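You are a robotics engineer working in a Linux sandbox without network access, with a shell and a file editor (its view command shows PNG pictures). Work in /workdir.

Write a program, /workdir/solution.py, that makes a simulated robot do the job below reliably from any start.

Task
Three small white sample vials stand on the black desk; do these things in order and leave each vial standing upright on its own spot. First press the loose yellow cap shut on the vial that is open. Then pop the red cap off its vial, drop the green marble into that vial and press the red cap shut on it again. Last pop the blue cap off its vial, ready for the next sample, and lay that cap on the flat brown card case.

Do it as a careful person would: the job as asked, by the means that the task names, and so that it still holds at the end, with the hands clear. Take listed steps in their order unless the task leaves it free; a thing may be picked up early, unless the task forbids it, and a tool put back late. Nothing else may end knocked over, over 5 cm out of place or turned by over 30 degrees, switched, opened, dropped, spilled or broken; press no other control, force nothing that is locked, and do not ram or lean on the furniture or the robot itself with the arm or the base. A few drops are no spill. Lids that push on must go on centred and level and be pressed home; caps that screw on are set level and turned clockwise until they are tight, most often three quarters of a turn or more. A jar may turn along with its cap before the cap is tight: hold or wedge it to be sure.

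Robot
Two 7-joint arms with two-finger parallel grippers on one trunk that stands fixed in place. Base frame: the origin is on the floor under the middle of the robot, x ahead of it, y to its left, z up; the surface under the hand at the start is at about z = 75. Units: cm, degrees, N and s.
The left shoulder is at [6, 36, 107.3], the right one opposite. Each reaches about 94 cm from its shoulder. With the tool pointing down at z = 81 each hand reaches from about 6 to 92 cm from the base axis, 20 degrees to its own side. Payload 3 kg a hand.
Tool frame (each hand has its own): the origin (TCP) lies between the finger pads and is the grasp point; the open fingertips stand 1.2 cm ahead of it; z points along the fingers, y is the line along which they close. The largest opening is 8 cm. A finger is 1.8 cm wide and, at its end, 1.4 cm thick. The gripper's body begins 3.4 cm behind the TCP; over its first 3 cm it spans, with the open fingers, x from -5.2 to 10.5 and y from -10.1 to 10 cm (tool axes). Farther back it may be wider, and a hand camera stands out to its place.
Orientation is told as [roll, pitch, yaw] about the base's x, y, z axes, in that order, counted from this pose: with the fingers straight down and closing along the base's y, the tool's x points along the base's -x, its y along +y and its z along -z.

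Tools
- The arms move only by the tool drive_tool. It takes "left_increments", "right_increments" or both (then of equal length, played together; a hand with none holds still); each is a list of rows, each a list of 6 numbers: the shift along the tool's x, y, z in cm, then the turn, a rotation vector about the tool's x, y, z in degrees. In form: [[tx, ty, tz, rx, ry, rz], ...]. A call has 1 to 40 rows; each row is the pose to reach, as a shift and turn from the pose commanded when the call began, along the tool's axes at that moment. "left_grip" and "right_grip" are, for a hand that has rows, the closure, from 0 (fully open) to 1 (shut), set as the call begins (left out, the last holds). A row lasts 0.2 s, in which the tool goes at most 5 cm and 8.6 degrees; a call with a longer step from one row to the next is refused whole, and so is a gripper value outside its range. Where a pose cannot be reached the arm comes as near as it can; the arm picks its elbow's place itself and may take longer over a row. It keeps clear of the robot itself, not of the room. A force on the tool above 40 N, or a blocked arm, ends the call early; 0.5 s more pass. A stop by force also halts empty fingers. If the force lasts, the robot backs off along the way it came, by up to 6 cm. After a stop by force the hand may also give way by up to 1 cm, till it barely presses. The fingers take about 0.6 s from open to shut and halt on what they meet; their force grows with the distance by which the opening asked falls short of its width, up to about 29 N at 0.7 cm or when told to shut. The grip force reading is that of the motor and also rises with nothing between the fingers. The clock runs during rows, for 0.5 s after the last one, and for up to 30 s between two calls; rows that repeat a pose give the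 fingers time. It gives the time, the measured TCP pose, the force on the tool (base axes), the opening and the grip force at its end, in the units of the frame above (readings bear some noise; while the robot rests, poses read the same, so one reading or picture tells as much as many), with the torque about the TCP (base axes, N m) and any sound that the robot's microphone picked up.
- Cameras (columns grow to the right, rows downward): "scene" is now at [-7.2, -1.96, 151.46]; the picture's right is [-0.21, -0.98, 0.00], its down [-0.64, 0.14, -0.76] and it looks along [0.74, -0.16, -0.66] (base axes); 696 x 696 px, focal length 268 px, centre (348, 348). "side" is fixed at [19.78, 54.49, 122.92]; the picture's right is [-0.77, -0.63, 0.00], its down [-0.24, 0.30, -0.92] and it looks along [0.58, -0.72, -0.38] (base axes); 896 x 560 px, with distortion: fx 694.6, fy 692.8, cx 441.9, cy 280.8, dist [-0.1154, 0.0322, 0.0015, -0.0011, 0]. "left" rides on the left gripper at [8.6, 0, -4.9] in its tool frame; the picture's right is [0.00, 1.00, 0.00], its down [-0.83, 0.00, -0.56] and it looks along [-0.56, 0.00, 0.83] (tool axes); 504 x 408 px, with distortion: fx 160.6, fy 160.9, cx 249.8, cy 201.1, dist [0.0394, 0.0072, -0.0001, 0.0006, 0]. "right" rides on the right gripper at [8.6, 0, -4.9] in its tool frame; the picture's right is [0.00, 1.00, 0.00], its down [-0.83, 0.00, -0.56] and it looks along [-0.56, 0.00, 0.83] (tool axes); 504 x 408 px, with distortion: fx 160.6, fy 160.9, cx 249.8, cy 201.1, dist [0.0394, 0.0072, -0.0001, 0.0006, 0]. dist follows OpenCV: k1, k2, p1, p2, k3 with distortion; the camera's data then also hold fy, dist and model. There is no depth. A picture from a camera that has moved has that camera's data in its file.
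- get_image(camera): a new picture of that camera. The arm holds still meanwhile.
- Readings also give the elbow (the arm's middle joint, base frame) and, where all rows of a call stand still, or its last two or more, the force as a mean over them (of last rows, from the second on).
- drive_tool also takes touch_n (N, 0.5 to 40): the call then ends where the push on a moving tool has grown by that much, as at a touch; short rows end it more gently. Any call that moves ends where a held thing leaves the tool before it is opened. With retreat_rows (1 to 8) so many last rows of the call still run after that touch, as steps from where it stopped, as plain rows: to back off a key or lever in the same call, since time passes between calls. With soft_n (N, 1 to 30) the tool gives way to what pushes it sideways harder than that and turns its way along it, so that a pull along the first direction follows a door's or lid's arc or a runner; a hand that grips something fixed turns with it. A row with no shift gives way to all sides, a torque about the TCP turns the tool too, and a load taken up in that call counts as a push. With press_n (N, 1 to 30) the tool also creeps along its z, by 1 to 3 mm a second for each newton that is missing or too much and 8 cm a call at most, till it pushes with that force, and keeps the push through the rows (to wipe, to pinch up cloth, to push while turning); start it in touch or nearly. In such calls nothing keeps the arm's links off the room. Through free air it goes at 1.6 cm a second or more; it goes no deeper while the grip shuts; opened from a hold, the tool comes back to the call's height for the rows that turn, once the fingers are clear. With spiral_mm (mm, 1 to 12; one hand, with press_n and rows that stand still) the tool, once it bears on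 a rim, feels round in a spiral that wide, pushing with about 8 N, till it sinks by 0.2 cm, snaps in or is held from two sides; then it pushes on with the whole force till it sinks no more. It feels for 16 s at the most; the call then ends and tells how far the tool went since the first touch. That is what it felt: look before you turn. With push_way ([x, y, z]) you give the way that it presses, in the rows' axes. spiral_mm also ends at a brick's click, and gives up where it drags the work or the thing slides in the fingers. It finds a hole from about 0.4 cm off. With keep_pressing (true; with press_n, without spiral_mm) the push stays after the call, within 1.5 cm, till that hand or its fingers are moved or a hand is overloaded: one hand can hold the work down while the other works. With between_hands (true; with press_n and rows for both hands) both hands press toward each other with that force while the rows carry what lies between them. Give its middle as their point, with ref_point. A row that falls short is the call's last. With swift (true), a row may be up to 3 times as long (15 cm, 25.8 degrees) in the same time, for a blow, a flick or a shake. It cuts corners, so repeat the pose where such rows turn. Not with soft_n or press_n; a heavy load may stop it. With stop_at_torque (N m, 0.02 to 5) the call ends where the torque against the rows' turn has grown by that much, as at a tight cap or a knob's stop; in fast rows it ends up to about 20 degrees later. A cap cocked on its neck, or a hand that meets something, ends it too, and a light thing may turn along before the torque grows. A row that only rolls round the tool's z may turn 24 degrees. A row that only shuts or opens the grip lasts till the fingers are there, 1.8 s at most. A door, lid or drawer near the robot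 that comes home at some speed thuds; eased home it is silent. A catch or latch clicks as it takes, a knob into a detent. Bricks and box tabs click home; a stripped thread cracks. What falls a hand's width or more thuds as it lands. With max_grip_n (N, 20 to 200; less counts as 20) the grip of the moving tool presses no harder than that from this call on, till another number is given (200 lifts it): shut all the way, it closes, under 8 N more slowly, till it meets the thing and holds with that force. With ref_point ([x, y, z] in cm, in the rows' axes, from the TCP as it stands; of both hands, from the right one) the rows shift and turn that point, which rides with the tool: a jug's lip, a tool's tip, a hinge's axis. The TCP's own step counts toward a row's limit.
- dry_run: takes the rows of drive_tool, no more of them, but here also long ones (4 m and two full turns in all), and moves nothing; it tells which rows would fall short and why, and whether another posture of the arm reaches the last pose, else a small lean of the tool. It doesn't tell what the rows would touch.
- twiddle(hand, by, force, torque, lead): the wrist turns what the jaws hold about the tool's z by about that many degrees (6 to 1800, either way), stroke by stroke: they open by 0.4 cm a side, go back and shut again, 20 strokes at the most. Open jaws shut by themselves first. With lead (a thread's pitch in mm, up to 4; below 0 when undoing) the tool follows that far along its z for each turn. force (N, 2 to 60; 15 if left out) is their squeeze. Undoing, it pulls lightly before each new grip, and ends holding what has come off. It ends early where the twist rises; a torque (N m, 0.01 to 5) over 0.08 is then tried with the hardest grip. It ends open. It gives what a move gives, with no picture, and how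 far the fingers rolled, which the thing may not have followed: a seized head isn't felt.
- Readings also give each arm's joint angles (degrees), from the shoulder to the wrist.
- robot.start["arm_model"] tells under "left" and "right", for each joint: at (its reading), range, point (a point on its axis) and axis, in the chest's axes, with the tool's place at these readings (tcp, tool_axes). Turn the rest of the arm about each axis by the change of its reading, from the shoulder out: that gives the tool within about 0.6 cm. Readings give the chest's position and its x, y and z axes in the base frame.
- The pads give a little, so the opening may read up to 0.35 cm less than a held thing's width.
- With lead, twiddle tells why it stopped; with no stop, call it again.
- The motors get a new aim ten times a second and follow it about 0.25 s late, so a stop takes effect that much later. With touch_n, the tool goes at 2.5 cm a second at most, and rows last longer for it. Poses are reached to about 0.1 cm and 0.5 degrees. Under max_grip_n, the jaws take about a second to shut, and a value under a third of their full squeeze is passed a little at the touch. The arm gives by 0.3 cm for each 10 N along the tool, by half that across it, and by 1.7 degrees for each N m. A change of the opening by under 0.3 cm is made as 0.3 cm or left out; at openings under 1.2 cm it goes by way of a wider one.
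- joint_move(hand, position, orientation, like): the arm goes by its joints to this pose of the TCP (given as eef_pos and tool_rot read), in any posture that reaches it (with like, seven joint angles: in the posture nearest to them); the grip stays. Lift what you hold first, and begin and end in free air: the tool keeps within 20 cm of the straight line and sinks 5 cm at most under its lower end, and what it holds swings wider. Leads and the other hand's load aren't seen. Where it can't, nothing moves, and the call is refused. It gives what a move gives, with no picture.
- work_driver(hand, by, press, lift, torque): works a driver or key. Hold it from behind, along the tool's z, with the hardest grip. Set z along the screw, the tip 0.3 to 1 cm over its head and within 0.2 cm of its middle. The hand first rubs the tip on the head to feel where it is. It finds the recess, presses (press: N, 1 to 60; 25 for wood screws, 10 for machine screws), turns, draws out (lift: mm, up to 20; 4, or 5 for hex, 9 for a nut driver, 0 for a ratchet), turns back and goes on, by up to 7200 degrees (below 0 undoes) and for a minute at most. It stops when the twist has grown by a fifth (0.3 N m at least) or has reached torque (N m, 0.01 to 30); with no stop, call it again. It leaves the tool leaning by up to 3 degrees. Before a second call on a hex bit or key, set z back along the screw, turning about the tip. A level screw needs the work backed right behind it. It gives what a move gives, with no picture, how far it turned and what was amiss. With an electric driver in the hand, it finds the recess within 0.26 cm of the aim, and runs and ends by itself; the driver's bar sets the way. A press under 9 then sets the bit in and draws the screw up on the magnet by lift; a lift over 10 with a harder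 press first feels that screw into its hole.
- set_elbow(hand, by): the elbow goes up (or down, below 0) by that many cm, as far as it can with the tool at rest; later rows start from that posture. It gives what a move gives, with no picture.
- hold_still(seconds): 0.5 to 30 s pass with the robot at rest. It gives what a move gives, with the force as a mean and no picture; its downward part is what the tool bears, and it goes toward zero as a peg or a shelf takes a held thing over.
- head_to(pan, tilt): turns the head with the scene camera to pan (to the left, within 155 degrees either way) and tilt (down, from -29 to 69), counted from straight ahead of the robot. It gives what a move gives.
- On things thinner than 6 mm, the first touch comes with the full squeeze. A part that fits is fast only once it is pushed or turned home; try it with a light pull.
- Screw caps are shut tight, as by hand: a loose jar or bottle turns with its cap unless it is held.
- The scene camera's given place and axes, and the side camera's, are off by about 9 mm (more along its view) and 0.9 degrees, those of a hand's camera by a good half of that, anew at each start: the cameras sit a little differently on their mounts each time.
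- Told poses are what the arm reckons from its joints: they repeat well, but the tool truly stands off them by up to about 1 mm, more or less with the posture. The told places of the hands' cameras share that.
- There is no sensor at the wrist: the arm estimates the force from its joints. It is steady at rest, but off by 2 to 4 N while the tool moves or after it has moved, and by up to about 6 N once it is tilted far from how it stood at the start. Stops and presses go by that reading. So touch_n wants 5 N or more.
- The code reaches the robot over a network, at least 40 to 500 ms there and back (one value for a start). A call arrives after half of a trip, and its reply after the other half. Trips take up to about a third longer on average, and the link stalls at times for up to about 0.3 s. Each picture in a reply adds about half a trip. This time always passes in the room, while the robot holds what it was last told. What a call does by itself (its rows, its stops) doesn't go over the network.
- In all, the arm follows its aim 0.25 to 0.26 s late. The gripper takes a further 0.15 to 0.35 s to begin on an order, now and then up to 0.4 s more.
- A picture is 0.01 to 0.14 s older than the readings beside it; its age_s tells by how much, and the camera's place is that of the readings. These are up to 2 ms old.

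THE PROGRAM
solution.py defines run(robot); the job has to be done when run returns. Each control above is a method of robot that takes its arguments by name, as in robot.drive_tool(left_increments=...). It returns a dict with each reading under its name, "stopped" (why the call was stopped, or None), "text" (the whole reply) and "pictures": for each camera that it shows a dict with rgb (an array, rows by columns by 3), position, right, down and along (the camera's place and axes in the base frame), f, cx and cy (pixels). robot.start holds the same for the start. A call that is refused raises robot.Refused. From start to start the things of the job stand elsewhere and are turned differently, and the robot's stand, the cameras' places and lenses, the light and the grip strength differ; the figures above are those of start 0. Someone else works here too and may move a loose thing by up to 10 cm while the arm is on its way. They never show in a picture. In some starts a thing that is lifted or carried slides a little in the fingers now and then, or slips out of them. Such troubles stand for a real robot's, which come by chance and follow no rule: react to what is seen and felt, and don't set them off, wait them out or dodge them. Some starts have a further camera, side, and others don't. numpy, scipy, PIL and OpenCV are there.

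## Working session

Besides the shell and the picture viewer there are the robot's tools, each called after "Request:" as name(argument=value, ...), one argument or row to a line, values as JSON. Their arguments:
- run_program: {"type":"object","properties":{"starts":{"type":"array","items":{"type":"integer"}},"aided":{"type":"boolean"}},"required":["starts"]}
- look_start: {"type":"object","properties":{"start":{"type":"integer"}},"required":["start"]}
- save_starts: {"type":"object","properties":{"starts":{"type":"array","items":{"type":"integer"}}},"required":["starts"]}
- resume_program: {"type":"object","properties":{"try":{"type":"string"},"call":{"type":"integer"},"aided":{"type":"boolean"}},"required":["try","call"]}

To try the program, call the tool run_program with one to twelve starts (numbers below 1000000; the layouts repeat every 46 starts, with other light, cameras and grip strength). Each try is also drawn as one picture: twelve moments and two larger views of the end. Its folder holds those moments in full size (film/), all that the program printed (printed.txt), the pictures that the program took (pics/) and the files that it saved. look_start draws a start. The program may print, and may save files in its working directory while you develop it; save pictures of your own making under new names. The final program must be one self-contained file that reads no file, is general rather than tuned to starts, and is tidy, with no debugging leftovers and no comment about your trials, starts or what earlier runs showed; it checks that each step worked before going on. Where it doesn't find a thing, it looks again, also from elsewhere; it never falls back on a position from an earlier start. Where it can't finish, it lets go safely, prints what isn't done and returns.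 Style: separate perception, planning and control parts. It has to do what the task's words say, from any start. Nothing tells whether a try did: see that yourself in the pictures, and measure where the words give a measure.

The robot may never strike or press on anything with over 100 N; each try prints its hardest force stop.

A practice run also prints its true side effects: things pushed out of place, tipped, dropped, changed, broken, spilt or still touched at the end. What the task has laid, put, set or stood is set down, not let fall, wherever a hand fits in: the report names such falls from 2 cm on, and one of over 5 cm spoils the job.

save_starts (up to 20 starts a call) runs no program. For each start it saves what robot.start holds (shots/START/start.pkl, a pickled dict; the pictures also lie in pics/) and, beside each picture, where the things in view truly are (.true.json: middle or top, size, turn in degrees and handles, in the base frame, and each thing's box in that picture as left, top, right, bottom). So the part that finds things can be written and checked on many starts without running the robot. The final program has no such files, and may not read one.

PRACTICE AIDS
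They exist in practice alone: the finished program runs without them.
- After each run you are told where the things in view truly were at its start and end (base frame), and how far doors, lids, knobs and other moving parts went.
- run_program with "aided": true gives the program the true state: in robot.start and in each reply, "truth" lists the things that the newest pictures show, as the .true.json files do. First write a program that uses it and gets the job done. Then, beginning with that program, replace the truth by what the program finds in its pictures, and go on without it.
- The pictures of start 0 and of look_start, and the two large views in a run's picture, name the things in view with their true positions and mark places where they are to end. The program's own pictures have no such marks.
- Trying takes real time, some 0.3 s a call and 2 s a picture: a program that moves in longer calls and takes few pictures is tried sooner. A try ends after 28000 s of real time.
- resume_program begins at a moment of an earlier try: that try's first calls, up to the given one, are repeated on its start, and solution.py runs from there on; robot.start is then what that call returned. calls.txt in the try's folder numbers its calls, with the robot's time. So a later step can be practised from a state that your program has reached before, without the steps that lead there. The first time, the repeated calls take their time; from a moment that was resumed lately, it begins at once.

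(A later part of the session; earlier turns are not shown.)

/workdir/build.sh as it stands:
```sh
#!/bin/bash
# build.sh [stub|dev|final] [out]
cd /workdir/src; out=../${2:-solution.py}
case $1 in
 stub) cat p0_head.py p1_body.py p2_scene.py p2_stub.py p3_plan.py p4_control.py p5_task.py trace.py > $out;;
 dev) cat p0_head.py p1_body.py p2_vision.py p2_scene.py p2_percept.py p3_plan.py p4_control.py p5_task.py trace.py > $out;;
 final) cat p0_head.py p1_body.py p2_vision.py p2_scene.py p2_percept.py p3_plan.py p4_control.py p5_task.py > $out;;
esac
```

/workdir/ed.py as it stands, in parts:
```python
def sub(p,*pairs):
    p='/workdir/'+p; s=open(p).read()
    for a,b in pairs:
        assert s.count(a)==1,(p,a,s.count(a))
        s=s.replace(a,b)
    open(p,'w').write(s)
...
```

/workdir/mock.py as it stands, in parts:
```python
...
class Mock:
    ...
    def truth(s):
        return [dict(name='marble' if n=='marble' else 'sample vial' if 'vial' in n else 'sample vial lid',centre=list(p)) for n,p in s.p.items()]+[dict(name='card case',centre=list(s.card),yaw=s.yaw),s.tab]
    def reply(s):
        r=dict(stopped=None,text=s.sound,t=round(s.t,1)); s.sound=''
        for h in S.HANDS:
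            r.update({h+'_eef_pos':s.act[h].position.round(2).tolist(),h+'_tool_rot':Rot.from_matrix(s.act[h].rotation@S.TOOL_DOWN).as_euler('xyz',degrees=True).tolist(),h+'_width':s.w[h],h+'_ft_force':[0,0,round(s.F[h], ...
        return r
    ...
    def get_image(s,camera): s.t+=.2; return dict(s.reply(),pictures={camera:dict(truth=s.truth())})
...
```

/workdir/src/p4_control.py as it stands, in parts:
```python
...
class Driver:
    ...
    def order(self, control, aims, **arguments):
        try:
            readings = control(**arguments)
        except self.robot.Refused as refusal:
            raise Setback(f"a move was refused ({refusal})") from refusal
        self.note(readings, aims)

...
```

```bash
cd /workdir && cat src/trace.py; diff src_bak3/p4_control.py src/p4_control.py; ls runs/016_start0; cat runs/016_start0/calls.txt; tail -5 runs/016_start0/trace.txt; grep -n "get_image" -A14 mock.py
```

```text
# DEV trace
import pickle as _pickle, inspect as _inspect, time as _time
class _Spy:
    def __init__(s, r):
        s.r = r; s.start = r.start; s.Refused = r.Refused; s.f = open('trace.txt', 'w'); s.n = 0; s.looks = 0; s.truth = None; s.true = {}; s.errs = {}
        if type(r).__name__ != 'Mock': _pickle.dump(dict(r.start), open('start.pkl', 'wb'))
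    def __getattr__(s, name):
        def call(**k):
            s.n += 1
            where = '/'.join(f.function for f in _inspect.stack()[1:11][::-1] if f.function not in ('<lambda>', 'attempt', 'achieve', 'run', 'drive', '<genexpr>', '<listcomp>', 'perform', 'hop', 'carry_to_vial'))
            try: r = getattr(s.r, name)(**k)
            except s.Refused as e: print(s.n, where, 'REFUSED', e, file=s.f, flush=True); raise
            if name == 'get_image':
                print(s.n, where, 'image', s.looks, k['camera'], file=s.f, flush=True); s.image = r; s.where = where; return r
            hs = [h for h in HANDS if h + '_increments' in k or k.get('hand') == h]
            if name == 'drive_tool' and len(hs) == 1: k['like'] = 0
            extra = [l for l in r['text'].split('\n') if l and not l.startswith(('t:', 'left_', 'right_', 'chest', 'head pan', 'stops so far')) and 'joints allow' not in l]
            print(s.n, r['t'], where, *[(h[0], r[h + '_eef_pos'], r[h + '_ft_force'], r[h + '_width'], r[h + '_grip_force']) for h in hs],
                  *([np.round(np.array(r[hs[0] + '_joint angles']) - k['like']).astype(int)] if 'like' in k else []), *extra, file=s.f, flush=True)
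            for l in extra:
                if not l.startswith('heard: pop') and not l.startswith('heard: snap'): print('call', s.n, where, l[:130])
            s.last = r
            return r
        return call
def _named(spy, job, truth):
    from scipy.optimize import linear_sum_assignment
    got = {}; sc = job.scene; ref = {**sc.last_places, **sc.places, **{l.name: job.load_place(h) for h, l in sc.loads.items() if l}}
    for kind, word in (('vial', 'sample vial'), ('cap', 'sample vial lid')):
        L = [np.array(t['centre']) for t in truth if t['name'] == word]; N = [f'{c} {kind}' for c in COLOURS]
        if L:
            C = np.array([[np.linalg.norm(ref[n] - l) ** .5 if n in ref else 3 for n in N] for l in L])
            for i, j in zip(*linear_sum_assignment(C)): got[N[j]] = L[i]
    for t in truth:
        if t['name'] in ('marble', 'card case'): got[t['name'].split()[0]] = np.array(t['centre'])
    return got
def run(robot):
    t = _time.process_time(); spy = _Spy(robot); PLANS.clear(); job = Job(spy); look = job.look
    def spied(hand):
        sc = job.scene; load = sc.loads[hand]; before = dict(sc.places); mapped = bool(sc.homes)
        seen = look(hand); r = spy.image
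        if 'rgb' in r['pictures'][hand]:
            got = _named(spy, job, r['truth']) if 'truth' in r else {}
            _pickle.dump(dict(hand=hand, pose=tuple(job.driver.pose(hand)), width=job.driver.width(hand), load=load and tuple(load), picture=r['pictures'][hand], truth=r.get('truth', []),
                              got=got, shut=set(sc.shut), mapped=mapped, where=spy.where, est=dict(sc.places), yaws=dict(sc.yaws), seen=seen, before=before), open(f'look{spy.looks:03d}.pkl', 'wb'))
            notes = [f'{n} moved to {sc.places[n].round(1)}' for n in seen if mapped and n in before and np.linalg.norm(before[n] - sc.places[n]) > 1]
            notes += [f'{n} off {(sc.places[n] - got[n]).round(1)}' for n in seen if mapped and n in got and np.linalg.norm(got[n] - sc.places[n]) > (1 if n == 'card' else .6)]
            notes += [f'{n} on edge {sc.yaws[n]}' for n in seen if n in sc.yaws and n != 'card']
            if load and np.linalg.norm(sc.loads[hand].centre - load.centre) > .25: notes.append(f'{load.name} slid {(sc.loads[hand].centre - load.centre).round(2)}')
            print('   ', *[f"{n} {sc.places[n].round(2)}" for n in sorted(seen)], *([f'load {sc.loads[hand].centre.round(2)}'] if load else []), file=spy.f, flush=True)
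            if notes: print('look', spy.looks, '; '.join(notes))
        spy.looks += 1
        return seen
    job.look = spied; job.run()
    print('; '.join(PLANS)); print('calls', spy.n, 'robot time', spy.last['t'], 'cpu %.0f' % (_time.process_time() - t))
def _describe(st):
    return f"{st.hand[0]}({azimuth_of(ahead_of(st.pose.rotation)):.0f},{lean_of(st.pose.rotation):.0f})"
PLANS = []
def _wrap(name):
    f = getattr(Planner, name)
    def g(self, *a, **k):
        r = f(self, *a, **k)
        if name == 'ferry': PLANS.append('h%.0f' % (np.median([s.pose.position[2] for s in r]) - 76.5) if r else 'NOFERRY')
        else: PLANS.append(name + ' ' + ' '.join(_describe(x) for x in ([r] if isinstance(r, Stance) else r) if isinstance(x, Stance)))
        return r
    setattr(Planner, name, g)
for _n in ('pick', 'put', 'pop', 'ferry'): _wrap(_n)
10a11
>     MOST_ROWS = 40
43a45,55
>     def order(self, control, aims, **arguments):
>         try:
>             readings = control(**arguments)
>         except self.robot.Refused as refusal:
>             raise Setback(f"a move was refused ({refusal})") from refusal
>         self.note(readings, aims)
> 
>     def photograph(self, hand):
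>         self.order(self.robot.get_image, {}, camera=hand)
>         return self.readings["pictures"][hand]
> 
52c64
<         self.note(self.robot.drive_tool(**options), {hand: path[-1] for hand, path in paths.items()})
---
>         self.order(self.robot.drive_tool, {hand: path[-1] for hand, path in paths.items()}, **options)
61c73,75
<         self.drive({hand: [pose for start, end in ends for pose in between(start, end, step, 4.0)]}, **options)
---
>         path = [pose for start, end in ends for pose in between(start, end, step, 4.0)]
>         for first in range(0, len(path), self.MOST_ROWS):
>             self.drive({hand: path[first:first + self.MOST_ROWS]}, **options)
86,91c100,101
<         try:
<             readings = self.robot.joint_move(hand=stance.hand, position=stance.pose.position.tolist(),
<                                              orientation=angles.tolist(), like=stance.joints.tolist())
<         except self.robot.Refused as refusal:
<             raise Setback(f"the {stance.hand} arm cannot go there ({refusal})") from refusal
<         self.note(readings, {stance.hand: stance.pose})
---
>         self.order(self.robot.joint_move, {stance.hand: stance.pose}, hand=stance.hand,
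>                    position=stance.pose.position.tolist(), orientation=angles.tolist(), like=stance.joints.tolist())
101,102c111,112
<     def feels_support(self, hand):
<         """Whether something stops the hand when it pushes down a little."""
---
>     def touch_down(self, hand):
>         """Lower the hand until something stops it, and let it rest there; tells how far it sank."""
104,107c114,120
<         self.move(hand, shifted(start, -0.6 * UP), step=0.2)
<         stopped = self.lag(hand)[2] < -0.2
<         self.move(hand, start)
<         return stopped
---
>         for depth in np.arange(0.35, 2.5, 0.35):
>             self.move(hand, shifted(start, -depth * UP))
>             if self.lag(hand)[2] < -0.2:
>                 sunk = start.position[2] - self.pose(hand).position[2]
>                 self.move(hand, shifted(start, (0.08 - sunk) * UP))
>                 return sunk
>         raise Setback(f"there is nothing under the {hand} hand")
128c141
<         return self.strain({hand: -0.2}, "snap", play=0.9)
---
>         return self.strain({hand: -0.2}, "snap", play=1.2)
calls.txt
film
film.png
pics
printed.txt
solution.py
start.pkl
trace.txt
1 2.0 s joint_move
2 4.1 s joint_move
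3 6.0 s joint_move
4 7.4 s joint_move
5 8.9 s joint_move
6 9.1 s get_image
2 4.1 survey/overlook/look_from/go/travel/order ('l', [62.45, 20.21, 112.53], [0.2, 2.0, -1.1], 8.0, 0.2) [-5  0  6  0  0  0  0]
3 6.0 survey/overlook/look_from/go/travel/order ('l', [61.31, 16.33, 123.09], [1.4, 1.3, -0.8], 8.0, 0.0) [0 0 0 0 0 0 0]
4 7.4 survey/overlook/look_from/go/travel/order ('l', [71.1, 12.86, 114.73], [1.3, 0.2, 0.0], 8.0, 0.0) [0 0 0 0 0 0 0]
5 8.9 survey/overlook/look_from/go/travel/order ('l', [78.27, 10.33, 103.09], [0.7, 1.3, 1.8], 8.0, 0.0) [ 0  0  1  0 -1  0  0]
6 survey/overlook/look_from/spied/look/photograph/order image 0 left
90:    def get_image(s,camera): s.t+=.2; return dict(s.reply(),pictures={camera:dict(truth=s.truth())})
91-if __name__=='__main__':
92-    os.makedirs(f'/tmp/mock{os.getpid()}',exist_ok=True)
93-    for a in sys.argv[2:]:
94-        n=int(a); os.chdir('/workdir'); m=Mock(n%30,np.random.default_rng(n) if n>=100 else None); os.chdir(f'/tmp/mock{os.getpid()}')
95-        print('---',n,'marble',m.p['marble'].round(1),'card',m.card.round(1))
96-        S.run(m); print('   ',m.worst,m.notes,flush=True)
```

```bash
cd /workdir && cat src/p2_percept.py src/p2_scene.py; cat replay.py
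```

```text
Sighting = namedtuple("Sighting", "source told ray height")    # the ray is in the camera's frame
Merits = namedtuple("Merits", "seen measured found")           # the least for a thing in its place, and elsewhere


class Eyes:
    """Keeps the scene up to date from the pictures, and gauges from them how the cameras sit on their mounts."""

    MOUNT_SPREADS = {"left": 0.5, "right": 0.5, "scene": 0.9}    # in cm and in degrees
    MERITS = {"cap": Merits(0.25, 0.55, 0.75), "marble": Merits(0.3, 0.5, 0.8),
              "vial": Merits(0.3, 0.35, 0.7), "card": Merits(0.35, 0.66, 0.66)}
    CLOSE = 20.0      # the latest sighting from within this distance counts alone
    RANGE = 30.0      # how far from the middle of the things one is looked for

    def __init__(self):
        self.scene = Scene()
        self.mounts = {source: np.zeros(6) for source in self.MOUNT_SPREADS}
        self.landmarks = []    # every track that a coloured thing has had
        self.album = []        # the latest pictures, each with the name of its camera

    def glance(self, pictures):
        """Get a first idea of where the things are, from the pictures of the start."""
        self.album = [(source, pictures[source]) for source in self.mounts if source in pictures]
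        for view in self.views():
            if view.source in HANDS or not self.scene.places:
                self.absorb(view)

    def digest(self, hand, pose, picture):
        """Take in a picture from a hand at a pose; tells the names of the things seen."""
        self.album.append((hand, picture))
        seen = self.absorb(View(hand, picture, self.mounts[hand]))
        if self.scene.loads[hand]:
            self.gauge_load(View(hand, picture, self.mounts[hand]), pose)
        return seen

    def views(self):
        return [View(source, picture, self.mounts[source]) for source, picture in self.album]

    # ---- finding the things ----

    def absorb(self, view):
        scene = self.scene
        held = [load.name for load in scene.loads.values() if load]
        open_vials = [f"{colour} vial" for colour in COLOURS if colour not in scene.shut]
        seen = {name for name in [*open_vials, *HUES] if name not in held and self.note(view, name)}
        self.calibrate()
        for name, track in scene.tracks.items():
            points, weights = self.track_points(track, self.mounts)
            close = np.linalg.norm(points[-1] - track[-1].told.position) < self.CLOSE
            scene.places[name] = points[-1] if close else np.average(points, axis=0, weights=weights ** 2)
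        for colour in scene.shut:
            if f"{colour} cap" in scene.places:
                drop = (SHAPES["cap"].height + SHAPES["vial"].height) / 2
                scene.expect(f"{colour} vial", scene.places[f"{colour} cap"] - UP * drop)
        if "card" in scene.places and card_merit(view, scene.places["card"], scene.yaws["card"]) > self.MERITS["card"].seen:
            seen.add("card")
        return seen

    def findings(self, view, name):
        scene = self.scene
        if name in HUES:
            return self.coloured_findings(view, name)
        searches = [(scene.middle(), self.RANGE)] if scene.places else []
        if name in scene.places:
            searches.append((scene.places[name], scene.leeway))
        return [find_rim(view, np.append(around[:2], scene.desk + SHAPES["vial"].height), reach)
                for around, reach in searches]

    def coloured_findings(self, view, name):
        """Findings of a cap or the marble on each thing that it could rest on."""
        scene, shape, outline = self.scene, shape_of(name), OUTLINES[name.split()[-1]]
        vials = [f"{colour} vial" for colour in COLOURS if colour not in scene.shut and f"{colour} vial" in scene.places]
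        vial_top = scene.desk + SHAPES["vial"].height
        if name.split()[0] in scene.shut:
            return find_coloured(view, name, [(vial_top + shape.height / 2, outline, None)])
        findings = []
        if name == "marble":
            findings += [Finding(scene.places[vial] - 0.8 * UP, 1.0) for vial in vials
                         if vial in scene.tracks and scene.tracks[vial][-1].told is view.told
                         and green_inside(view, scene.top(vial))]
        stands = [(shape.height / 2, outline, None)]
        if name != "marble" and scene.may_be_on_edge(name):
            stands += [(shape.radius, outline @ (turn([0, 0, yaw]) @ turn([0, 90, 0])).T, yaw)
                       for yaw in np.arange(0.0, 180.0, 12.0)]
        supports = [(scene.desk, lambda point: not scene.over_card(point)),
                    (scene.desk + CARD_SIZE[2], scene.over_card),
                    (vial_top, lambda point: any(scene.over_vial(point, vial) for vial in vials))]
        for level, bears in supports:
            rests = [(level + rise, points, yaw) for rise, points, yaw in stands]
            findings += [finding for finding in find_coloured(view, name, rests) if bears(finding.centre)]
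        return findings

    def note(self, view, name):
        """Add the most credible finding of a thing to its track, or begin a new one; tells if the thing was seen."""
        scene, merits = self.scene, self.MERITS[name.split()[-1]]
        options, glimpsed = [], False
        for finding in self.findings(view, name):
            stays = name in scene.places and np.linalg.norm(finding.centre - scene.places[name]) < scene.leeway
            glimpsed |= stays and finding.merit > merits.seen
            credit = finding.merit - (merits.measured if stays else merits.found)
            if credit > 0 and (not scene.places or np.linalg.norm(finding.centre - scene.middle()) < 1.5 * self.RANGE):
                options.append((credit - 0.1 * (finding.yaw is not None), stays, finding))
        if not options:
            return glimpsed
        _, stays, finding = max(options, key=lambda option: option[0])
        if not stays or name not in scene.tracks:
            scene.tracks[name] = []
            if name in HUES:
                self.landmarks.append(scene.tracks[name])
        ray = (finding.centre - view.camera.position) @ view.camera.rotation
        scene.tracks[name].append(Sighting(view.source, view.told, ray, finding.centre[2]))
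        scene.places[name] = finding.centre
        scene.yaws.pop(name, None)
        if finding.yaw is not None:
            scene.yaws[name] = finding.yaw
        return True

    def gauge_load(self, view, pose):
        """Measure where the thing that the hand holds sits; if it slides, it does so along the fingers."""
        load = self.scene.loads[view.source]
        expected = pose.position + pose.rotation @ load.centre
        tilt = Rotation.from_rotvec((lean_of(pose.rotation) - load.lean) * -pose.rotation[:, 1], degrees=True)
        rest = (expected[2], tilt.apply(OUTLINES[load.name.split()[-1]]), None)
        findings = [finding for finding in find_coloured(view, load.name, [rest])
                    if finding.merit > 0.5 and np.linalg.norm(finding.centre - expected) < 2.0]
        if findings:
            eye = (view.camera.position - pose.position) @ pose.rotation
            ray = (max(findings, key=lambda finding: finding.merit).centre - view.camera.position) @ pose.rotation
            self.scene.loads[view.source] = load._replace(centre=eye + ray * (load.centre[0] - eye[0]) / ray[0])

    # ---- gauging the cameras ----

    @staticmethod
    def track_points(track, mounts):
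        """Where each sighting puts the thing, and the inverse of how far off that may be."""
        turns = {source: turn(mount[3:]) for source, mount in mounts.items()}
        origins = np.array([told.position + told.rotation @ mounts[source][:3] for source, told, _, _ in track])
        rays = np.array([told.rotation @ turns[source] @ ray for source, told, ray, _ in track])
        points = hit_plane(origins, rays, np.array([sighting.height for sighting in track]))
        return points, 1 / (0.04 + 0.002 * np.sum(rays ** 2, axis=1) / np.abs(rays[:, 2]))

    def calibrate(self):
        """Find the mounts' errors under which the sightings of each resting thing agree best."""
        spreads = np.repeat(list(self.MOUNT_SPREADS.values()), 6)

        def disagreement(values):
            mounts, parts = dict(zip(self.mounts, values.reshape(-1, 6))), [values / spreads]
            for track in self.landmarks:
                if len(track) > 1:
                    points, weights = self.track_points(track, mounts)
                    parts.append((points - np.average(points, axis=0, weights=weights ** 2))[:, :2].T * weights)
            return np.concatenate(parts, axis=None)

        fit = least_squares(disagreement, np.concatenate(list(self.mounts.values())), loss="soft_l1", max_nfev=20)
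        self.mounts = dict(zip(self.mounts, fit.x.reshape(-1, 6)))

    # ---- what takes many pictures to find ----

    def map_card(self):
        views = [view for view in self.views() if view.source in HANDS]
        finding = find_card(views, self.scene.middle() + UP * CARD_SIZE[2] / 2, self.RANGE)
        self.scene.forget("card")
        if finding.merit > self.MERITS["card"].found:
            self.scene.places["card"], self.scene.yaws["card"] = finding.centre, finding.yaw

    def map_tall_things(self):
        self.scene.tall = carve_tablet(self.views(), self.scene.middle(), self.scene.UNMAPPED_HEIGHT)


# ---- what is known ----

Load = namedtuple("Load", "name centre lean")   # a held thing: centre in the tool frame, lean that makes it level


class Scene:
    """What is known of the desk and the things on it."""

    TALL_RADIUS = 1.0
    UNMAPPED_HEIGHT = 22.0    # the hands stay this far over the desk until they have seen what stands on it

    def __init__(self):
        self.desk = DESK_HEIGHT
        self.places = {}                # the centre of each thing that is known to rest somewhere
        self.yaws = {}                  # how the card case is turned, and the axis of a cap that stands on its edge
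        self.tracks = {}                # the sightings of each thing since it last moved
        self.last_places = {}           # where each thing was when it was lost from view
        self.loads = dict.fromkeys(HANDS)
        self.shut = {"red", "blue"}     # the colours of the caps that sit on their vials
        self.homes = {}                 # the places before any thing was handled
        self.tall = np.zeros((0, 3))    # points of tall things nearby

    @property
    def floor(self):
        return self.desk + (0.0 if self.homes else self.UNMAPPED_HEIGHT)

    @property
    def leeway(self):
        """How far off its known place a thing may seem to be that has not moved."""
        return 0.9 if self.homes else 3.0

    def ground(self):
        """Where things are and were, so where the desk is free of furniture."""
        return np.array([*self.homes.values(), *self.places.values()] or [[WORKING_REACH, 0.0, self.desk]])

    def middle(self):
        return np.append((self.ground().min(axis=0) + self.ground().max(axis=0))[:2] / 2, self.desk)

    def rise(self, name):
        """The height of a thing's centre over what it rests on."""
        return shape_of(name).radius if name in self.yaws else shape_of(name).height / 2

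    def may_be_on_edge(self, cap):
        """Whether a cap has left its place and has not been seen lying flat since."""
        return cap in self.last_places and (cap not in self.places or cap in self.yaws)

    def top(self, name):
        return self.places[name] + UP * shape_of(name).height / 2

    def forget(self, name):
        if name in self.places:
            self.last_places[name] = self.places[name]
        for record in (self.places, self.yaws, self.tracks):
            record.pop(name, None)

    def expect(self, name, centre):
        self.forget(name)
        self.places[name] = centre

    def seat_cap(self, colour):
        self.shut.add(colour)
        self.expect(f"{colour} cap", self.top(f"{colour} vial") + UP * SHAPES["cap"].height / 2)

    def over_vial(self, point, vial):
        return vial in self.places and np.linalg.norm((point - self.places[vial]) * LEVEL) < SHAPES["vial"].radius

    def over_card(self, point, inset=0.0):
        return "card" in self.places and all(
            np.abs((point - self.places["card"]) @ turn([0, 0, self.yaws["card"]]))[:2] < CARD_SIZE[:2] / 2 - inset)

    def bearers(self, foot):
        """The things that a foot point lies on."""
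        vials = [f"{colour} vial" for colour in COLOURS]
        return [vial for vial in vials if self.over_vial(foot, vial)] + ["card"] * self.over_card(foot)

    def in_vial(self, name, vial):
        return name in self.places and self.over_vial(self.places[name], vial)

    def on_card(self, name):
        return (name in self.places and name not in self.yaws
                and self.over_card(self.places[name], shape_of(name).radius / 2))
"""replay.py runglob.. : recorded looks through Eyes, against truth"""
import sys,time,os
os.environ['OMP_NUM_THREADS']='1'; os.environ['OPENBLAS_NUM_THREADS']='1'
src=''.join(open('/workdir/src/'+f).read() for f in ('p0_head.py','p1_body.py','p2_vision.py','p2_scene.py','p2_percept.py','p3_plan.py'))
exec(compile(src,'cat.py','exec')); open('/workdir/v/cat.py','w').write(src)
from dat import *
cv2.setNumThreads(1); np.set_printoptions(suppress=True,precision=2,linewidth=200)
class R: pass
def runs(args): return [x for a in args for x in sorted(glob.glob('runs/'+a))]
def steps(r,upto=999):
    """yields (i, record, eyes) just before each look is digested; the caller digests"""
    L=looks(r); rob=R(); rob.start=pickle.load(open(r+'/start.pkl','rb')) if glob.glob(r+'/start.pkl') else start(startnum(r)); e=Eyes(); sc=e.scene
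    e.glance(rob.start['pictures']); prev={}
    for i,d in enumerate(L[:upto]):
        if d.get('mapped',i>=8) and not sc.homes: e.map_card(); e.map_tall_things(); sc.homes=dict(sc.places)
        h=d['hand']
        for c in COLOURS:
            if c in d['shut'] and c not in sc.shut: sc.seat_cap(c); sc.loads[h]=None
            if c not in d['shut'] and c in sc.shut: sc.shut.remove(c)
        if d['load'] and not sc.loads[h]:
            ld=Load(*d['load']); sc.loads[h]=ld; sc.forget(ld.name)
        if not d['load']:
            for k in HANDS:
                if sc.loads[k]: sc.last_places[sc.loads[k].name]=lastload; sc.loads[k]=None
        else: lastload=d['pose'][0]+d['pose'][1]@d['load'][1]
        if 'inspect' in d.get('where',''):
            for n in prev:
                if n not in d['before']: sc.forget(n)
        prev=d.get('est',{})
        yield i,d,e
def upto(r,k):
    for i,d,e in steps(r):
        if i==k: return d,e
        e.digest(d['hand'],Pose(*d['pose']),d['picture'])
def replay(r,verbose=False):
    t0=time.process_time(); true={}; errs={}; log=[]; was=None; surveyed=False
    for i,d,e in steps(r,60):
        sc=e.scene; h=d['hand']; pose=Pose(*d['pose']); true.update(d['got']); msg=''
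        if sc.homes and not surveyed:
            surveyed=True; bad={n:np.linalg.norm(sc.places[n]-true[n]) if n in sc.places else 99 for n in true}
            msg+=''.join(' SURVEY %s %.2f'%(n,v) for n,v in bad.items() if v>(.6 if n=='card' else .35))
        seen=e.digest(h,pose,d['picture']); w=d.get('where','')
        cands=[n for n in true if not(sc.loads[h] and sc.loads[h].name==n) and not('vial' in n and n.split()[0] in sc.shut)]
        tg=min(cands,key=lambda n:np.linalg.norm((true[n]-pose.position)*LEVEL)) if 'approach' in w or 'let_go' in w else None
        if 'let_go' in w and was: tg=was[0]
        if 'carry/drift' in w: tg='card' if 'set_down' in w else 'red vial' if d['load'][0]=='marble' else d['load'][0].split()[0]+' vial'
        if tg:
            if tg in seen:
                er=np.linalg.norm(sc.places[tg]-true[tg]); errs.setdefault(tg.split()[-1],[]).append(er)
                if er>(.22 if tg!='card' else .6): msg+=f' target {tg} err {(sc.places[tg]-true[tg]).round(2)}'
            else: msg+=f' MISSED {tg} ({w.split("/spied")[0]})'
        if sc.loads[h] and sc.loads[h].name in d['got']:
            v=pose.position+pose.rotation@sc.loads[h].centre-d['got'][sc.loads[h].name]; errs.setdefault('load',[]).append(np.linalg.norm(v[:2]))
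            if np.linalg.norm(v[:2])>.22: msg+=f' load err {v.round(2)}'
        for n in seen:
            if n in d['got'] and sc.homes and np.linalg.norm(sc.places[n]-true[n])>(.6 if n!='card' else 1): msg+=f' OFF {n} {(sc.places[n]-true[n]).round(1)}'
            if n in HUES and n in sc.yaws: msg+=f' EDGE {n} {sc.yaws[n]}'
        was=d['load']
        if verbose: msg+=' '+str(sorted(seen))
        if msg: log.append(f'  {i}{h[0]}{msg}')
    return '\n'.join([r[5:]+' cpu %.0f '%(time.process_time()-t0)+' '.join('%s %.2f/%.2f'%(k,np.mean(v),np.max(v)) for k,v in errs.items())]+log[:12])
if __name__=='__main__':
    import multiprocessing as mp
    for s in mp.Pool(2).imap(replay,runs(sys.argv[1:])): print(s,flush=True)
```

```bash
cd /workdir && python - <<'E'
from ed import *
sub('src/p4_control.py','''        self.order(self.robot.get_image, {}, camera=hand)
        return self.readings["pictures"][hand]
''','''        return self.robot.get_image(camera=hand)["pictures"][hand]
''')
s=open('mock.py').read().replace("return dict(s.reply(),pictures={camera:dict(truth=s.truth())})","return dict(text='',stopped=None,pictures={camera:dict(truth=s.truth())})")
open('mock.py','w').write(s)
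s=open('src/trace.py').read().replace("'hop', 'carry_to_vial')","'hop', 'carry_to_vial', 'order', 'photograph', 'spied')")
open('src/trace.py','w').write(s)
E
cat ed.py; grep -n "photograph" -A2 src/p4_control.py; ./build.sh dev; cat mocks.sh; ./mocks.sh 0 2>&1 | tail -5; ./build.sh dev
```

```text
def sub(p,*pairs):
    p='/workdir/'+p; s=open(p).read()
    for a,b in pairs:
        assert s.count(a)==1,(p,a,s.count(a))
        s=s.replace(a,b)
    open(p,'w').write(s)
def span(p,a,b,new):
    p='/workdir/'+p; s=open(p).read(); i=s.index(a); j=s.index(b,i) if b else len(s)
    open(p,'w').write(s[:i]+new+s[j:])
52:    def photograph(self, hand):
53-        self.order(self.robot.get_image, {}, camera=hand)
54-        return self.readings["pictures"][hand]
#!/bin/bash
cd /workdir; ./build.sh stub sol_stub.py; a=(); b=(); i=0
for n in "$@"; do if (( i++ % 2 )); then b+=($n); else a+=($n); fi; done
export OMP_NUM_THREADS=1 OPENBLAS_NUM_THREADS=1
python mock.py sol_stub "${a[@]}" > /tmp/m1 2>&1 &  python mock.py sol_stub "${b[@]}" > /tmp/m2 2>&1; wait; cat /tmp/m1 /tmp/m2 | uniq -c | cut -c7- | grep -v "job is done"
1 --- 0 marble [89.2 16.4 75.8] card [86.1 -0.8 75.6]
1 pick r(-44,24); put r(-78,24); h7; pop l(-80,58) r(85,64); put r(94,42); h6; pick l(29,48); put l(57,44); h7; pick l(40,24); put l(57,24); h7; pop l(-45,58) r(120,64); put r(42,51); put r(42,51); h10
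1 calls 247 robot time 331.2 cpu 32
1     {'tablet': (2.5, 'r', 'open_vial/set_down/go', np.float64(302.3)), 'helmet': (1.8, 'l', 'open_vial', np.float64(150.6)), 'monitor': (2.6, 'r', 'open_vial/set_down/go', np.float64(161.3))} []Traceback (most recent call last):
  File "<stdin>", line 2, in <module>
  File "/workdir/ed.py", line 3, in sub
    for a,b in pairs:
        ^^^
ValueError: too many values to unpack (expected 2)
```

```bash
cd /workdir && python - <<'E'
from ed import *
sub('src/p4_control.py',('''        self.order(self.robot.get_image, {}, camera=hand)
        return self.readings["pictures"][hand]
''','''        return self.robot.get_image(camera=hand)["pictures"][hand]
'''))
sub('mock.py',("return dict(s.reply(),pictures={camera:dict(truth=s.truth())})","return dict(text='',stopped=None,pictures={camera:dict(truth=s.truth())})"))
sub('src/trace.py',("'hop', 'carry_to_vial')","'hop', 'carry_to_vial', 'order', 'photograph')"))
E
grep -n "photograph" -A2 src/p4_control.py; ./mocks.sh 0 2>&1 | tail -5; ./build.sh dev
```

```text
52:    def photograph(self, hand):
53-        return self.robot.get_image(camera=hand)["pictures"][hand]
54-
1 --- 0 marble [89.2 16.4 75.8] card [86.1 -0.8 75.6]
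1 pick r(-44,24); put r(-78,24); h7; pop l(-80,58) r(85,64); put r(94,42); h6; pick l(29,48); put l(57,44); h7; pick l(40,24); put l(57,24); h7; pop l(-45,58) r(120,64); put r(42,51); put r(42,51); h10
1 calls 247 robot time 331.2 cpu 31
1     {'tablet': (2.5, 'r', 'open_vial/set_down/go', np.float64(302.3)), 'helmet': (1.8, 'l', 'open_vial', np.float64(150.6)), 'monitor': (2.6, 'r', 'open_vial/set_down/go', np.float64(161.3))} []
```

Request:
run_program(
  starts=[13,27,25,17,11,0,3,5],
  aided=true,
)

```text
start 13: the program ran to its end; ended at 390 s after 235 calls; force stops 0; side effects: none; picture: runs/017_start13/film.png
truly, at the start (base frame, cm): sample vial middle [62.9, -12.0, 77.0], turned -135.0 degrees; sample vial middle [71.4, 6.4, 77.0], turned -135.0 degrees; marble middle [88.0, -0.9, 75.8], turned 60.0 degrees; sample top [71.4, 6.4, 75.4], turned -135.0 degrees; sample vial middle [64.0, -1.8, 77.0], turned -135.0 degrees; card case middle [75.9, -2.8, 75.6], turned -76.0 degrees; tablet wake button middle [45.6, -38.0, 94.9], slid to -0.0 (shut 0.0, open 0.3); tablet middle [46.6, -30.3, 85.1], turned -121.0 degrees; monitor middle [85.2, -25.2, 98.2], turned -137.0 degrees; sample vial lid middle [71.4, 6.4, 79.5], turned -135.0 degrees; sample vial lid middle [64.0, -1.8, 79.5], turned -135.0 degrees; monitor power button middle [74.5, -26.9, 76.5], slid to -0.0 (shut 0.0, open 0.3); skate helmet middle [85.9, 36.4, 81.7], turned -135.0 degrees; sample vial lid middle [71.4, -12.0, 75.4], turned -135.0 degrees
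truly, at the end (base frame, cm): sample vial middle [62.9, -12.0, 77.0], turned -135.0 degrees; sample vial middle [71.4, 6.3, 77.0], turned -135.0 degrees; marble middle [71.4, 6.3, 76.2], turned 69.0 degrees; sample top [71.4, 6.3, 75.4], turned -135.0 degrees; sample vial middle [64.0, -1.8, 77.0], turned -135.0 degrees; card case middle [75.9, -2.7, 75.6], turned -76.0 degrees; tablet wake button middle [45.6, -38.0, 94.9], slid to -0.0 (shut 0.0, open 0.3); tablet middle [46.6, -30.3, 85.1], turned -121.0 degrees; sample vial lid middle [62.9, -12.0, 79.5], turned -168.0 degrees; monitor middle [85.2, -25.2, 98.2], turned -137.0 degrees
truly, parts that move: tablet wake button slides from 0 (shut) to 3 (open) mm: -0 at the start, -0 to -0 on the way, -0 at the end; monitor power button slides from 0 (shut) to 3 (open) mm: -0 at the start, -0 to -0 on the way, -0 at the end; computer backup button slides from 0 (shut) to 3 (open) mm: -0 at the start, -0 to -0 on the way, -0 at the end; computer power button slides from 0 (shut) to 3 (open) mm: -0 at the start, -0 to -0 on the way, -0 at the end
The job is done.
pick r(-46,24); put r(-79,24); h7; pop l(-90,58) r(75,64); put r(108,44); h6; pick r(17,42); put r(24,33); h7; pick r(108,24); put r(99,24); h7; pop l(-45,58) r(120,64); put r(28,46); put r(28,46); h10
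calls 235 robot time 390.1 cpu 59

start 27: the program ran to its end; ended at 467 s after 269 calls; force stops 0; side effects: none; picture: runs/017_start27/film.png
truly, at the start (base frame, cm): sample vial middle [62.9, -4.9, 77.0], turned -135.0 degrees; sample vial middle [71.4, 13.4, 77.0], turned -135.0 degrees; marble middle [74.5, 20.1, 75.8], turned -45.0 degrees; sample top [71.4, 13.4, 75.4], turned -135.0 degrees; sample vial middle [64.0, 5.3, 77.0], turned -135.0 degrees; card case middle [82.0, 3.3, 75.6], turned -71.0 degrees; tablet wake button middle [45.6, -30.9, 94.9], slid to -0.0 (shut 0.0, open 0.3); monitor middle [85.2, -18.1, 98.2], turned -137.0 degrees; tablet middle [46.6, -23.3, 85.1], turned -121.0 degrees; sample vial lid middle [71.4, 13.4, 79.5], turned -135.0 degrees; monitor power button middle [74.5, -19.8, 76.5], slid to -0.0 (shut 0.0, open 0.3); sample vial lid middle [64.0, 5.3, 79.5], turned -135.0 degrees; sample vial lid middle [71.4, -4.9, 75.4], turned -135.0 degrees; skate helmet middle [85.9, 43.5, 81.7], turned -135.0 degrees
truly, at the end (base frame, cm): sample vial middle [62.8, -5.0, 77.0], turned -135.0 degrees; sample vial middle [71.2, 13.6, 77.0], turned -132.0 degrees; marble middle [71.2, 13.6, 76.2], turned -65.0 degrees; sample top [71.2, 13.6, 75.4], turned -132.0 degrees; sample vial middle [63.9, 5.4, 77.0], turned -135.0 degrees; card case middle [82.0, 3.3, 75.6], turned -71.0 degrees; tablet wake button middle [45.6, -30.9, 94.9], slid to -0.0 (shut 0.0, open 0.3); tablet middle [46.6, -23.3, 85.1], turned -121.0 degrees; monitor middle [85.2, -18.1, 98.2], turned -137.0 degrees; sample vial lid middle [62.8, -5.0, 79.5], turned -151.0 degrees; sample vial lid middle [71.2, 13.6, 79.5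], turned -116.0 degrees
truly, parts that move: tablet wake button slides from 0 (shut) to 3 (open) mm: -0 at the start, -0 to -0 on the way, -0 at the end; monitor power button slides from 0 (shut) to 3 (open) mm: -0 at the start, -0 to -0 on the way, -0 at the end; computer backup button slides from 0 (shut) to 3 (open) mm: -0 at the start, -0 to -0 on the way, -0 at the end
call 234 open_vial/set_down/carry/go/glide stopped in row 9 (right hand): the held thing left the tool; the commanded pose is now the measured one
Setback: a move was cut short (stopped in row 9 (right hand): the held thing left the tool; the commanded pose is now the measured one).
The job is done.
pick l(-98,39); put l(-114,39); h7; pop l(-55,58) r(100,64); put r(111,42); h7; pick l(-139,-12); put l(-145,-12); h3; pick l(54,12); put l(59,12); h6; pop l(-45,58) r(120,64); put r(45,51); put r(45,51); h6; pick l(27,39); put l(7,44); h5
calls 269 robot time 466.8 cpu 66

start 25: the program ran to its end; ended at 497 s after 250 calls; force stops 0; side effects: none; picture: runs/017_start25/film.png
truly, at the start (base frame, cm): sample vial middle [62.9, -19.1, 77.0], turned -135.0 degrees; sample vial middle [71.4, -0.7, 77.0], turned -135.0 degrees; marble middle [66.8, -6.1, 75.8], turned -137.0 degrees; sample top [71.4, -0.7, 75.4], turned -135.0 degrees; sample vial middle [64.0, -8.8, 77.0], turned -135.0 degrees; card case middle [80.6, -14.0, 75.6], turned 124.0 degrees; monitor middle [85.2, -32.2, 98.2], turned -137.0 degrees; tablet wake button middle [45.6, -45.0, 94.9], slid to -0.0 (shut 0.0, open 0.3); tablet middle [46.6, -37.4, 85.1], turned -121.0 degrees; sample vial lid middle [71.4, -0.7, 79.5], turned -135.0 degrees; monitor power button middle [74.5, -34.0, 76.5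], slid to -0.0 (shut 0.0, open 0.3); sample vial lid middle [64.0, -8.8, 79.5], turned -135.0 degrees; skate helmet middle [85.9, 29.4, 81.7], turned -135.0 degrees; sample vial lid middle [71.4, -19.1, 75.4], turned -135.0 degrees; old phone middle [90.5, 28.3, 133.6], turned -120.0 degrees; spiky ball middle [80.8, 47.6, 78.2], turned -135.0 degrees
truly, at the end (base frame, cm): sample vial middle [62.9, -19.0, 77.0], turned -135.0 degrees; sample vial middle [71.5, -0.6, 77.0], turned -134.0 degrees; marble middle [71.5, -0.6, 76.2], turned -144.0 degrees; sample top [71.5, -0.6, 75.4], turned -134.0 degrees; sample vial middle [64.0, -8.8, 77.0], turned -135.0 degrees; card case middle [80.6, -14.0, 75.6], turned 124.0 degrees; tablet wake button middle [45.6, -45.0, 94.9], slid to -0.0 (shut 0.0, open 0.3); tablet middle [46.6, -37.4, 85.1], turned -121.0 degrees; sample vial lid middle [62.9, -19.0, 79.5], turned -157.0 degrees; monitor middle [85.2, -32.2, 98.2], turned -137.0 degrees; monitor power button middle [74.5, -34.0, 76.5], slid to -0.0 (shut 0.0, open 0.3)
truly, parts that move: tablet wake button slides from 0 (shut) to 3 (open) mm: -0 at the start, -0 to -0 on the way, -0 at the end; monitor power button slides from 0 (shut) to 3 (open) mm: -0 at the start, -0 to -0 on the way, -0 at the end; computer backup button slides from 0 (shut) to 3 (open) mm: -0 at the start, -0 to -0 on the way, -0 at the end
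The job is done.
pick r(-99,33); put r(-122,33); h7; pop l(-90,58) r(75,64); put r(35,44); h6; pick r(29,-12); put r(22,0); h2; pick r(41,39); put r(46,39); h7; pop l(-45,58) r(120,64); put r(4,51); put r(4,51); h13
calls 250 robot time 497.1 cpu 59

start 17: the program ran to its end; ended at 392 s after 238 calls; force stops 0; side effects: none; picture: runs/017_start17/film.png
truly, at the start (base frame, cm): sample vial middle [62.9, -12.0, 77.0], turned -135.0 degrees; sample vial middle [71.4, 6.4, 77.0], turned -135.0 degrees; marble middle [69.4, -2.7, 75.8], turned -160.0 degrees; sample top [71.4, 6.4, 75.4], turned -135.0 degrees; sample vial middle [64.0, -1.8, 77.0], turned -135.0 degrees; card case middle [77.5, 0.9, 75.6], turned -45.0 degrees; tablet wake button middle [45.6, -37.9, 94.9], slid to -0.0 (shut 0.0, open 0.3); tablet middle [46.6, -30.3, 85.1], turned -121.0 degrees; monitor middle [85.2, -25.1, 98.2], turned -137.0 degrees; sample vial lid middle [71.4, 6.4, 79.5], turned -135.0 degrees; sample vial lid middle [64.0, -1.8, 79.5], turned -135.0 degrees; monitor power button middle [74.5, -26.9, 76.5], slid to -0.0 (shut 0.0, open 0.3); sample vial lid middle [71.4, -12.0, 75.4], turned -135.0 degrees; skate helmet middle [85.9, 36.4, 81.7], turned -135.0 degrees
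truly, at the end (base frame, cm): sample vial middle [62.9, -11.9, 77.0], turned -135.0 degrees; sample vial middle [71.6, 6.4, 77.0], turned -134.0 degrees; marble middle [71.7, 6.4, 76.2], turned -147.0 degrees; sample top [71.6, 6.4, 75.4], turned -134.0 degrees; sample vial middle [64.0, -1.6, 77.0], turned -137.0 degrees; card case middle [77.5, 0.9, 75.6], turned -45.0 degrees; tablet wake button middle [45.6, -37.9, 94.9], slid to -0.0 (shut 0.0, open 0.3); tablet middle [46.6, -30.3, 85.1], turned -121.0 degrees; sample vial lid middle [62.9, -11.9, 79.5], turned -168.0 degrees; monitor middle [85.2, -25.1, 98.2], turned -137.0 degrees
truly, parts that move: tablet wake button slides from 0 (shut) to 3 (open) mm: -0 at the start, -0 to -0 on the way, -0 at the end; monitor power button slides from 0 (shut) to 3 (open) mm: -0 at the start, -0 to -0 on the way, -0 at the end; computer backup button slides from 0 (shut) to 3 (open) mm: -0 at the start, -0 to -0 on the way, -0 at the end
look 35 red cap slid [0.   0.01 0.46]
The job is done.
pick r(-46,24); put r(-79,24); h6; pop l(-90,58) r(75,64); put r(-7,44); h8; pick r(-158,0); put r(-141,-12); h6; pick r(4,24); put r(24,24); h7; pop l(-45,58) r(120,64); put r(57,51); put r(57,51); h6
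calls 238 robot time 391.5 cpu 57

start 11: the program ran to its end; ended at 480 s after 251 calls; force stops 0; side effects: none; picture: runs/017_start11/film.png
truly, at the start (base frame, cm): sample vial middle [66.5, -15.6, 77.0], turned -135.0 degrees; sample vial middle [75.0, 2.8, 77.0], turned -135.0 degrees; marble middle [75.8, 7.6, 75.8], turned -72.0 degrees; sample top [75.0, 2.8, 75.4], turned -135.0 degrees; sample vial middle [67.5, -5.3, 77.0], turned -135.0 degrees; card case middle [77.5, -8.2, 75.6], turned -143.0 degrees; tablet wake button middle [49.2, -41.5, 94.9], slid to -0.0 (shut 0.0, open 0.3); tablet middle [50.1, -33.9, 85.1], turned -121.0 degrees; sample vial lid middle [75.0, 2.8, 79.5], turned -135.0 degrees; sample vial lid middle [67.5, -5.3, 79.5], turned -135.0 degrees; monitor middle [88.7, -28.7, 98.2], turned -137.0 degrees; monitor power button middle [78.0, -30.4, 76.5], slid to -0.0 (shut 0.0, open 0.3); sample vial lid middle [75.0, -15.6, 75.4], turned -135.0 degrees; skate helmet middle [89.4, 32.9, 81.7], turned -135.0 degrees; old phone middle [94.0, 31.8, 133.6], turned -120.0 degrees
truly, at the end (base frame, cm): sample vial middle [66.5, -15.6, 77.0], turned -135.0 degrees; sample vial middle [74.8, 2.8, 77.0], turned -135.0 degrees; marble middle [74.8, 2.8, 76.2], turned -83.0 degrees; sample top [74.8, 2.8, 75.4], turned -135.0 degrees; sample vial middle [67.5, -5.3, 77.0], turned -135.0 degrees; card case middle [77.5, -8.2, 75.6], turned -143.0 degrees; tablet wake button middle [49.2, -41.5, 94.9], slid to -0.0 (shut 0.0, open 0.3); tablet middle [50.1, -33.9, 85.1], turned -121.0 degrees; sample vial lid middle [66.5, -15.6, 79.5], turned -133.0 degrees
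truly, parts that move: tablet wake button slides from 0 (shut) to 3 (open) mm: -0 at the start, -0 to -0 on the way, -0 at the end; monitor power button slides from 0 (shut) to 3 (open) mm: -0 at the start, -0 to -0 on the way, -0 at the end; computer backup button slides from 0 (shut) to 3 (open) mm: -0 at the start, -0 to -0 on the way, -0 at the end
The job is done.
pick r(-109,24); put r(-107,24); h7; pop l(-100,58) r(75,64); put r(-95,33); h6; pick l(68,12); put l(52,12); h6; pick r(-107,12); put r(-37,12); h6; pop l(-45,58) r(120,64); put r(12,48); put r(12,48); h13
calls 251 robot time 479.5 cpu 58

start 0: the program ran to its end; ended at 394 s after 240 calls; force stops 0; side effects: none; picture: runs/017_start0/film.png
truly, at the start (base frame, cm): sample vial middle [66.5, -8.5, 77.0], turned -135.0 degrees; sample vial middle [75.0, 9.9, 77.0], turned -135.0 degrees; marble middle [89.2, 16.4, 75.8], turned 146.0 degrees; sample top [75.0, 9.9, 75.4], turned -135.0 degrees; sample vial middle [67.5, 1.8, 77.0], turned -135.0 degrees; card case middle [86.1, -0.8, 75.6], turned -106.0 degrees; tablet wake button middle [49.2, -34.4, 94.9], slid to -0.0 (shut 0.0, open 0.3); tablet middle [50.1, -26.8, 85.1], turned -121.0 degrees; sample vial lid middle [75.0, 9.9, 79.5], turned -135.0 degrees; sample vial lid middle [67.5, 1.8, 79.5], turned -135.0 degrees; monitor middle [88.7, -21.6, 98.2], turned -137.0 degrees; skate helmet middle [89.4, 40.0, 81.7], turned -135.0 degrees; monitor power button middle [78.0, -23.4, 76.5], slid to -0.0 (shut 0.0, open 0.3); sample vial lid middle [75.0, -8.5, 75.4], turned -135.0 degrees
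truly, at the end (base frame, cm): sample vial middle [66.4, -8.5, 77.0], turned -135.0 degrees; sample vial middle [75.1, 9.9, 77.0], turned -135.0 degrees; marble middle [75.1, 9.9, 76.2], turned 161.0 degrees; sample top [75.1, 9.9, 75.4], turned -135.0 degrees; sample vial middle [67.5, 1.7, 77.0], turned -135.0 degrees; card case middle [86.1, -0.7, 75.6], turned -106.0 degrees; tablet wake button middle [49.2, -34.4, 94.9], slid to -0.0 (shut 0.0, open 0.3); tablet middle [50.1, -26.8, 85.1], turned -121.0 degrees; sample vial lid middle [66.4, -8.5, 79.5], turned -168.0 degrees
truly, parts that move: tablet wake button slides from 0 (shut) to 3 (open) mm: -0 at the start, -0 to -0 on the way, -0 at the end; monitor power button slides from 0 (shut) to 3 (open) mm: -0 at the start, -0 to -0 on the way, -0 at the end; computer backup button slides from 0 (shut) to 3 (open) mm: -0 at the start, -0 to -0 on the way, -0 at the end; computer power button slides from 0 (shut) to 3 (open) mm: -0 at the start, -0 to -0 on the way, -0 at the end
The job is done.
pick r(-44,24); put r(-77,24); h7; pop l(-80,58) r(85,64); put r(108,44); h6; pick l(29,48); put l(57,44); h7; pick l(53,12); put l(57,12); h6; pop l(-45,58) r(120,64); put r(42,51); put r(42,51); h10
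calls 240 robot time 394.0 cpu 49

start 3: the program ran to its end; ended at 403 s after 248 calls; force stops 0; side effects: none; picture: runs/017_start3/film.png
truly, at the start (base frame, cm): sample vial middle [62.9, -12.0, 77.0], turned -135.0 degrees; sample vial middle [71.4, 6.4, 77.0], turned -135.0 degrees; marble middle [89.8, 6.8, 75.8], turned -65.0 degrees; sample top [71.4, 6.4, 75.4], turned -135.0 degrees; sample vial middle [64.0, -1.8, 77.0], turned -135.0 degrees; card case middle [78.9, 0.3, 75.6], turned -95.0 degrees; tablet wake button middle [45.6, -38.0, 94.9], slid to -0.0 (shut 0.0, open 0.3); tablet middle [46.6, -30.3, 85.1], turned -121.0 degrees; monitor middle [85.2, -25.2, 98.2], turned -137.0 degrees; sample vial lid middle [64.0, -1.8, 79.5], turned -135.0 degrees; sample vial lid middle [71.4, 6.4, 79.5], turned -135.0 degrees; sample vial lid middle [71.4, -12.0, 75.4], turned -135.0 degrees; monitor power button middle [74.5, -26.9, 76.5], slid to -0.0 (shut 0.0, open 0.3)
truly, at the end (base frame, cm): sample vial middle [62.9, -12.0, 77.0], turned -135.0 degrees; sample vial middle [71.5, 6.4, 77.0], turned -133.0 degrees; marble middle [71.4, 6.4, 76.2], turned -59.0 degrees; sample top [71.5, 6.4, 75.4], turned -133.0 degrees; sample vial middle [63.9, -1.9, 77.0], turned -135.0 degrees; card case middle [78.9, 0.3, 75.6], turned -96.0 degrees; tablet wake button middle [45.6, -38.0, 94.9], slid to -0.0 (shut 0.0, open 0.3); tablet middle [46.6, -30.3, 85.1], turned -121.0 degrees; sample vial lid middle [62.9, -12.0, 79.5], turned -168.0 degrees; monitor middle [85.2, -25.2, 98.2], turned -137.0 degrees
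truly, parts that move: tablet wake button slides from 0 (shut) to 3 (open) mm: -0 at the start, -0 to -0 on the way, -0 at the end; monitor power button slides from 0 (shut) to 3 (open) mm: -0 at the start, -0 to -0 on the way, -0 at the end; computer backup button slides from 0 (shut) to 3 (open) mm: -0 at the start, -0 to -0 on the way, -0 at the end; computer power button slides from 0 (shut) to 3 (open) mm: -0 at the start, -0 to -0 on the way, -0 at the end
The job is done.
pick r(-46,24); put r(-79,24); h7; pop l(-85,58) r(85,64); put r(-68,42); h6; pick l(-16,44); put l(-6,33); h7; pick r(-68,39); put r(-21,39); h7; pop l(-45,58) r(120,64); put r(56,51); put r(56,51); h6
calls 248 robot time 403.0 cpu 55

start 5: the program ran to its end; ended at 393 s after 236 calls; force stops 0; side effects: none; picture: runs/017_start5/film.png
truly, at the start (base frame, cm): sample vial middle [66.5, -15.6, 77.0], turned -135.0 degrees; sample vial middle [75.0, 2.8, 77.0], turned -135.0 degrees; marble middle [83.4, 15.3, 75.8], turned -164.0 degrees; sample top [75.0, 2.8, 75.4], turned -135.0 degrees; sample vial middle [67.5, -5.3, 77.0], turned -135.0 degrees; card case middle [81.5, -11.0, 75.6], turned -97.0 degrees; tablet wake button middle [49.2, -41.5, 94.9], slid to -0.0 (shut 0.0, open 0.3); tablet middle [50.1, -33.9, 85.1], turned -121.0 degrees; sample vial lid middle [67.5, -5.3, 79.5], turned -135.0 degrees; monitor middle [88.7, -28.7, 98.2], turned -137.0 degrees; sample vial lid middle [75.0, 2.8, 79.5], turned -135.0 degrees; sample vial lid middle [75.0, -15.6, 75.4], turned -135.0 degrees; skate helmet middle [89.4, 32.9, 81.7], turned -135.0 degrees; monitor power button middle [78.0, -30.4, 76.5], slid to -0.0 (shut 0.0, open 0.3); old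 phone middle [94.0, 31.8, 133.6], turned -120.0 degrees
truly, at the end (base frame, cm): sample vial middle [66.4, -15.6, 77.0], turned -135.0 degrees; sample vial middle [74.9, 2.8, 77.0], turned -134.0 degrees; marble middle [74.9, 2.8, 76.2], turned -163.0 degrees; sample top [74.9, 2.8, 75.4], turned -134.0 degrees; sample vial middle [67.5, -5.3, 77.0], turned -134.0 degrees; card case middle [81.6, -11.0, 75.6], turned -97.0 degrees; tablet wake button middle [49.2, -41.5, 94.9], slid to -0.0 (shut 0.0, open 0.3); tablet middle [50.1, -33.9, 85.1], turned -121.0 degrees; sample vial lid middle [66.4, -15.6, 79.5], turned -157.0 degrees
truly, parts that move: tablet wake button slides from 0 (shut) to 3 (open) mm: -0 at the start, -0 to -0 on the way, -0 at the end; monitor power button slides from 0 (shut) to 3 (open) mm: -0 at the start, -0 to -0 on the way, -0 at the end; computer backup button slides from 0 (shut) to 3 (open) mm: -0 at the start, -0 to -0 on the way, -0 at the end; computer power button slides from 0 (shut) to 3 (open) mm: -0 at the start, -0 to -0 on the way, -0 at the end
The job is done.
pick r(-97,33); put r(-119,33); h7; pop l(-85,58) r(85,64); put r(55,44); h6; pick l(39,46); put l(40,46); h7; pick r(67,33); put r(83,33); h7; pop l(-45,58) r(120,64); put r(-36,51); put r(-36,51); h6
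calls 236 robot time 392.6 cpu 55
```

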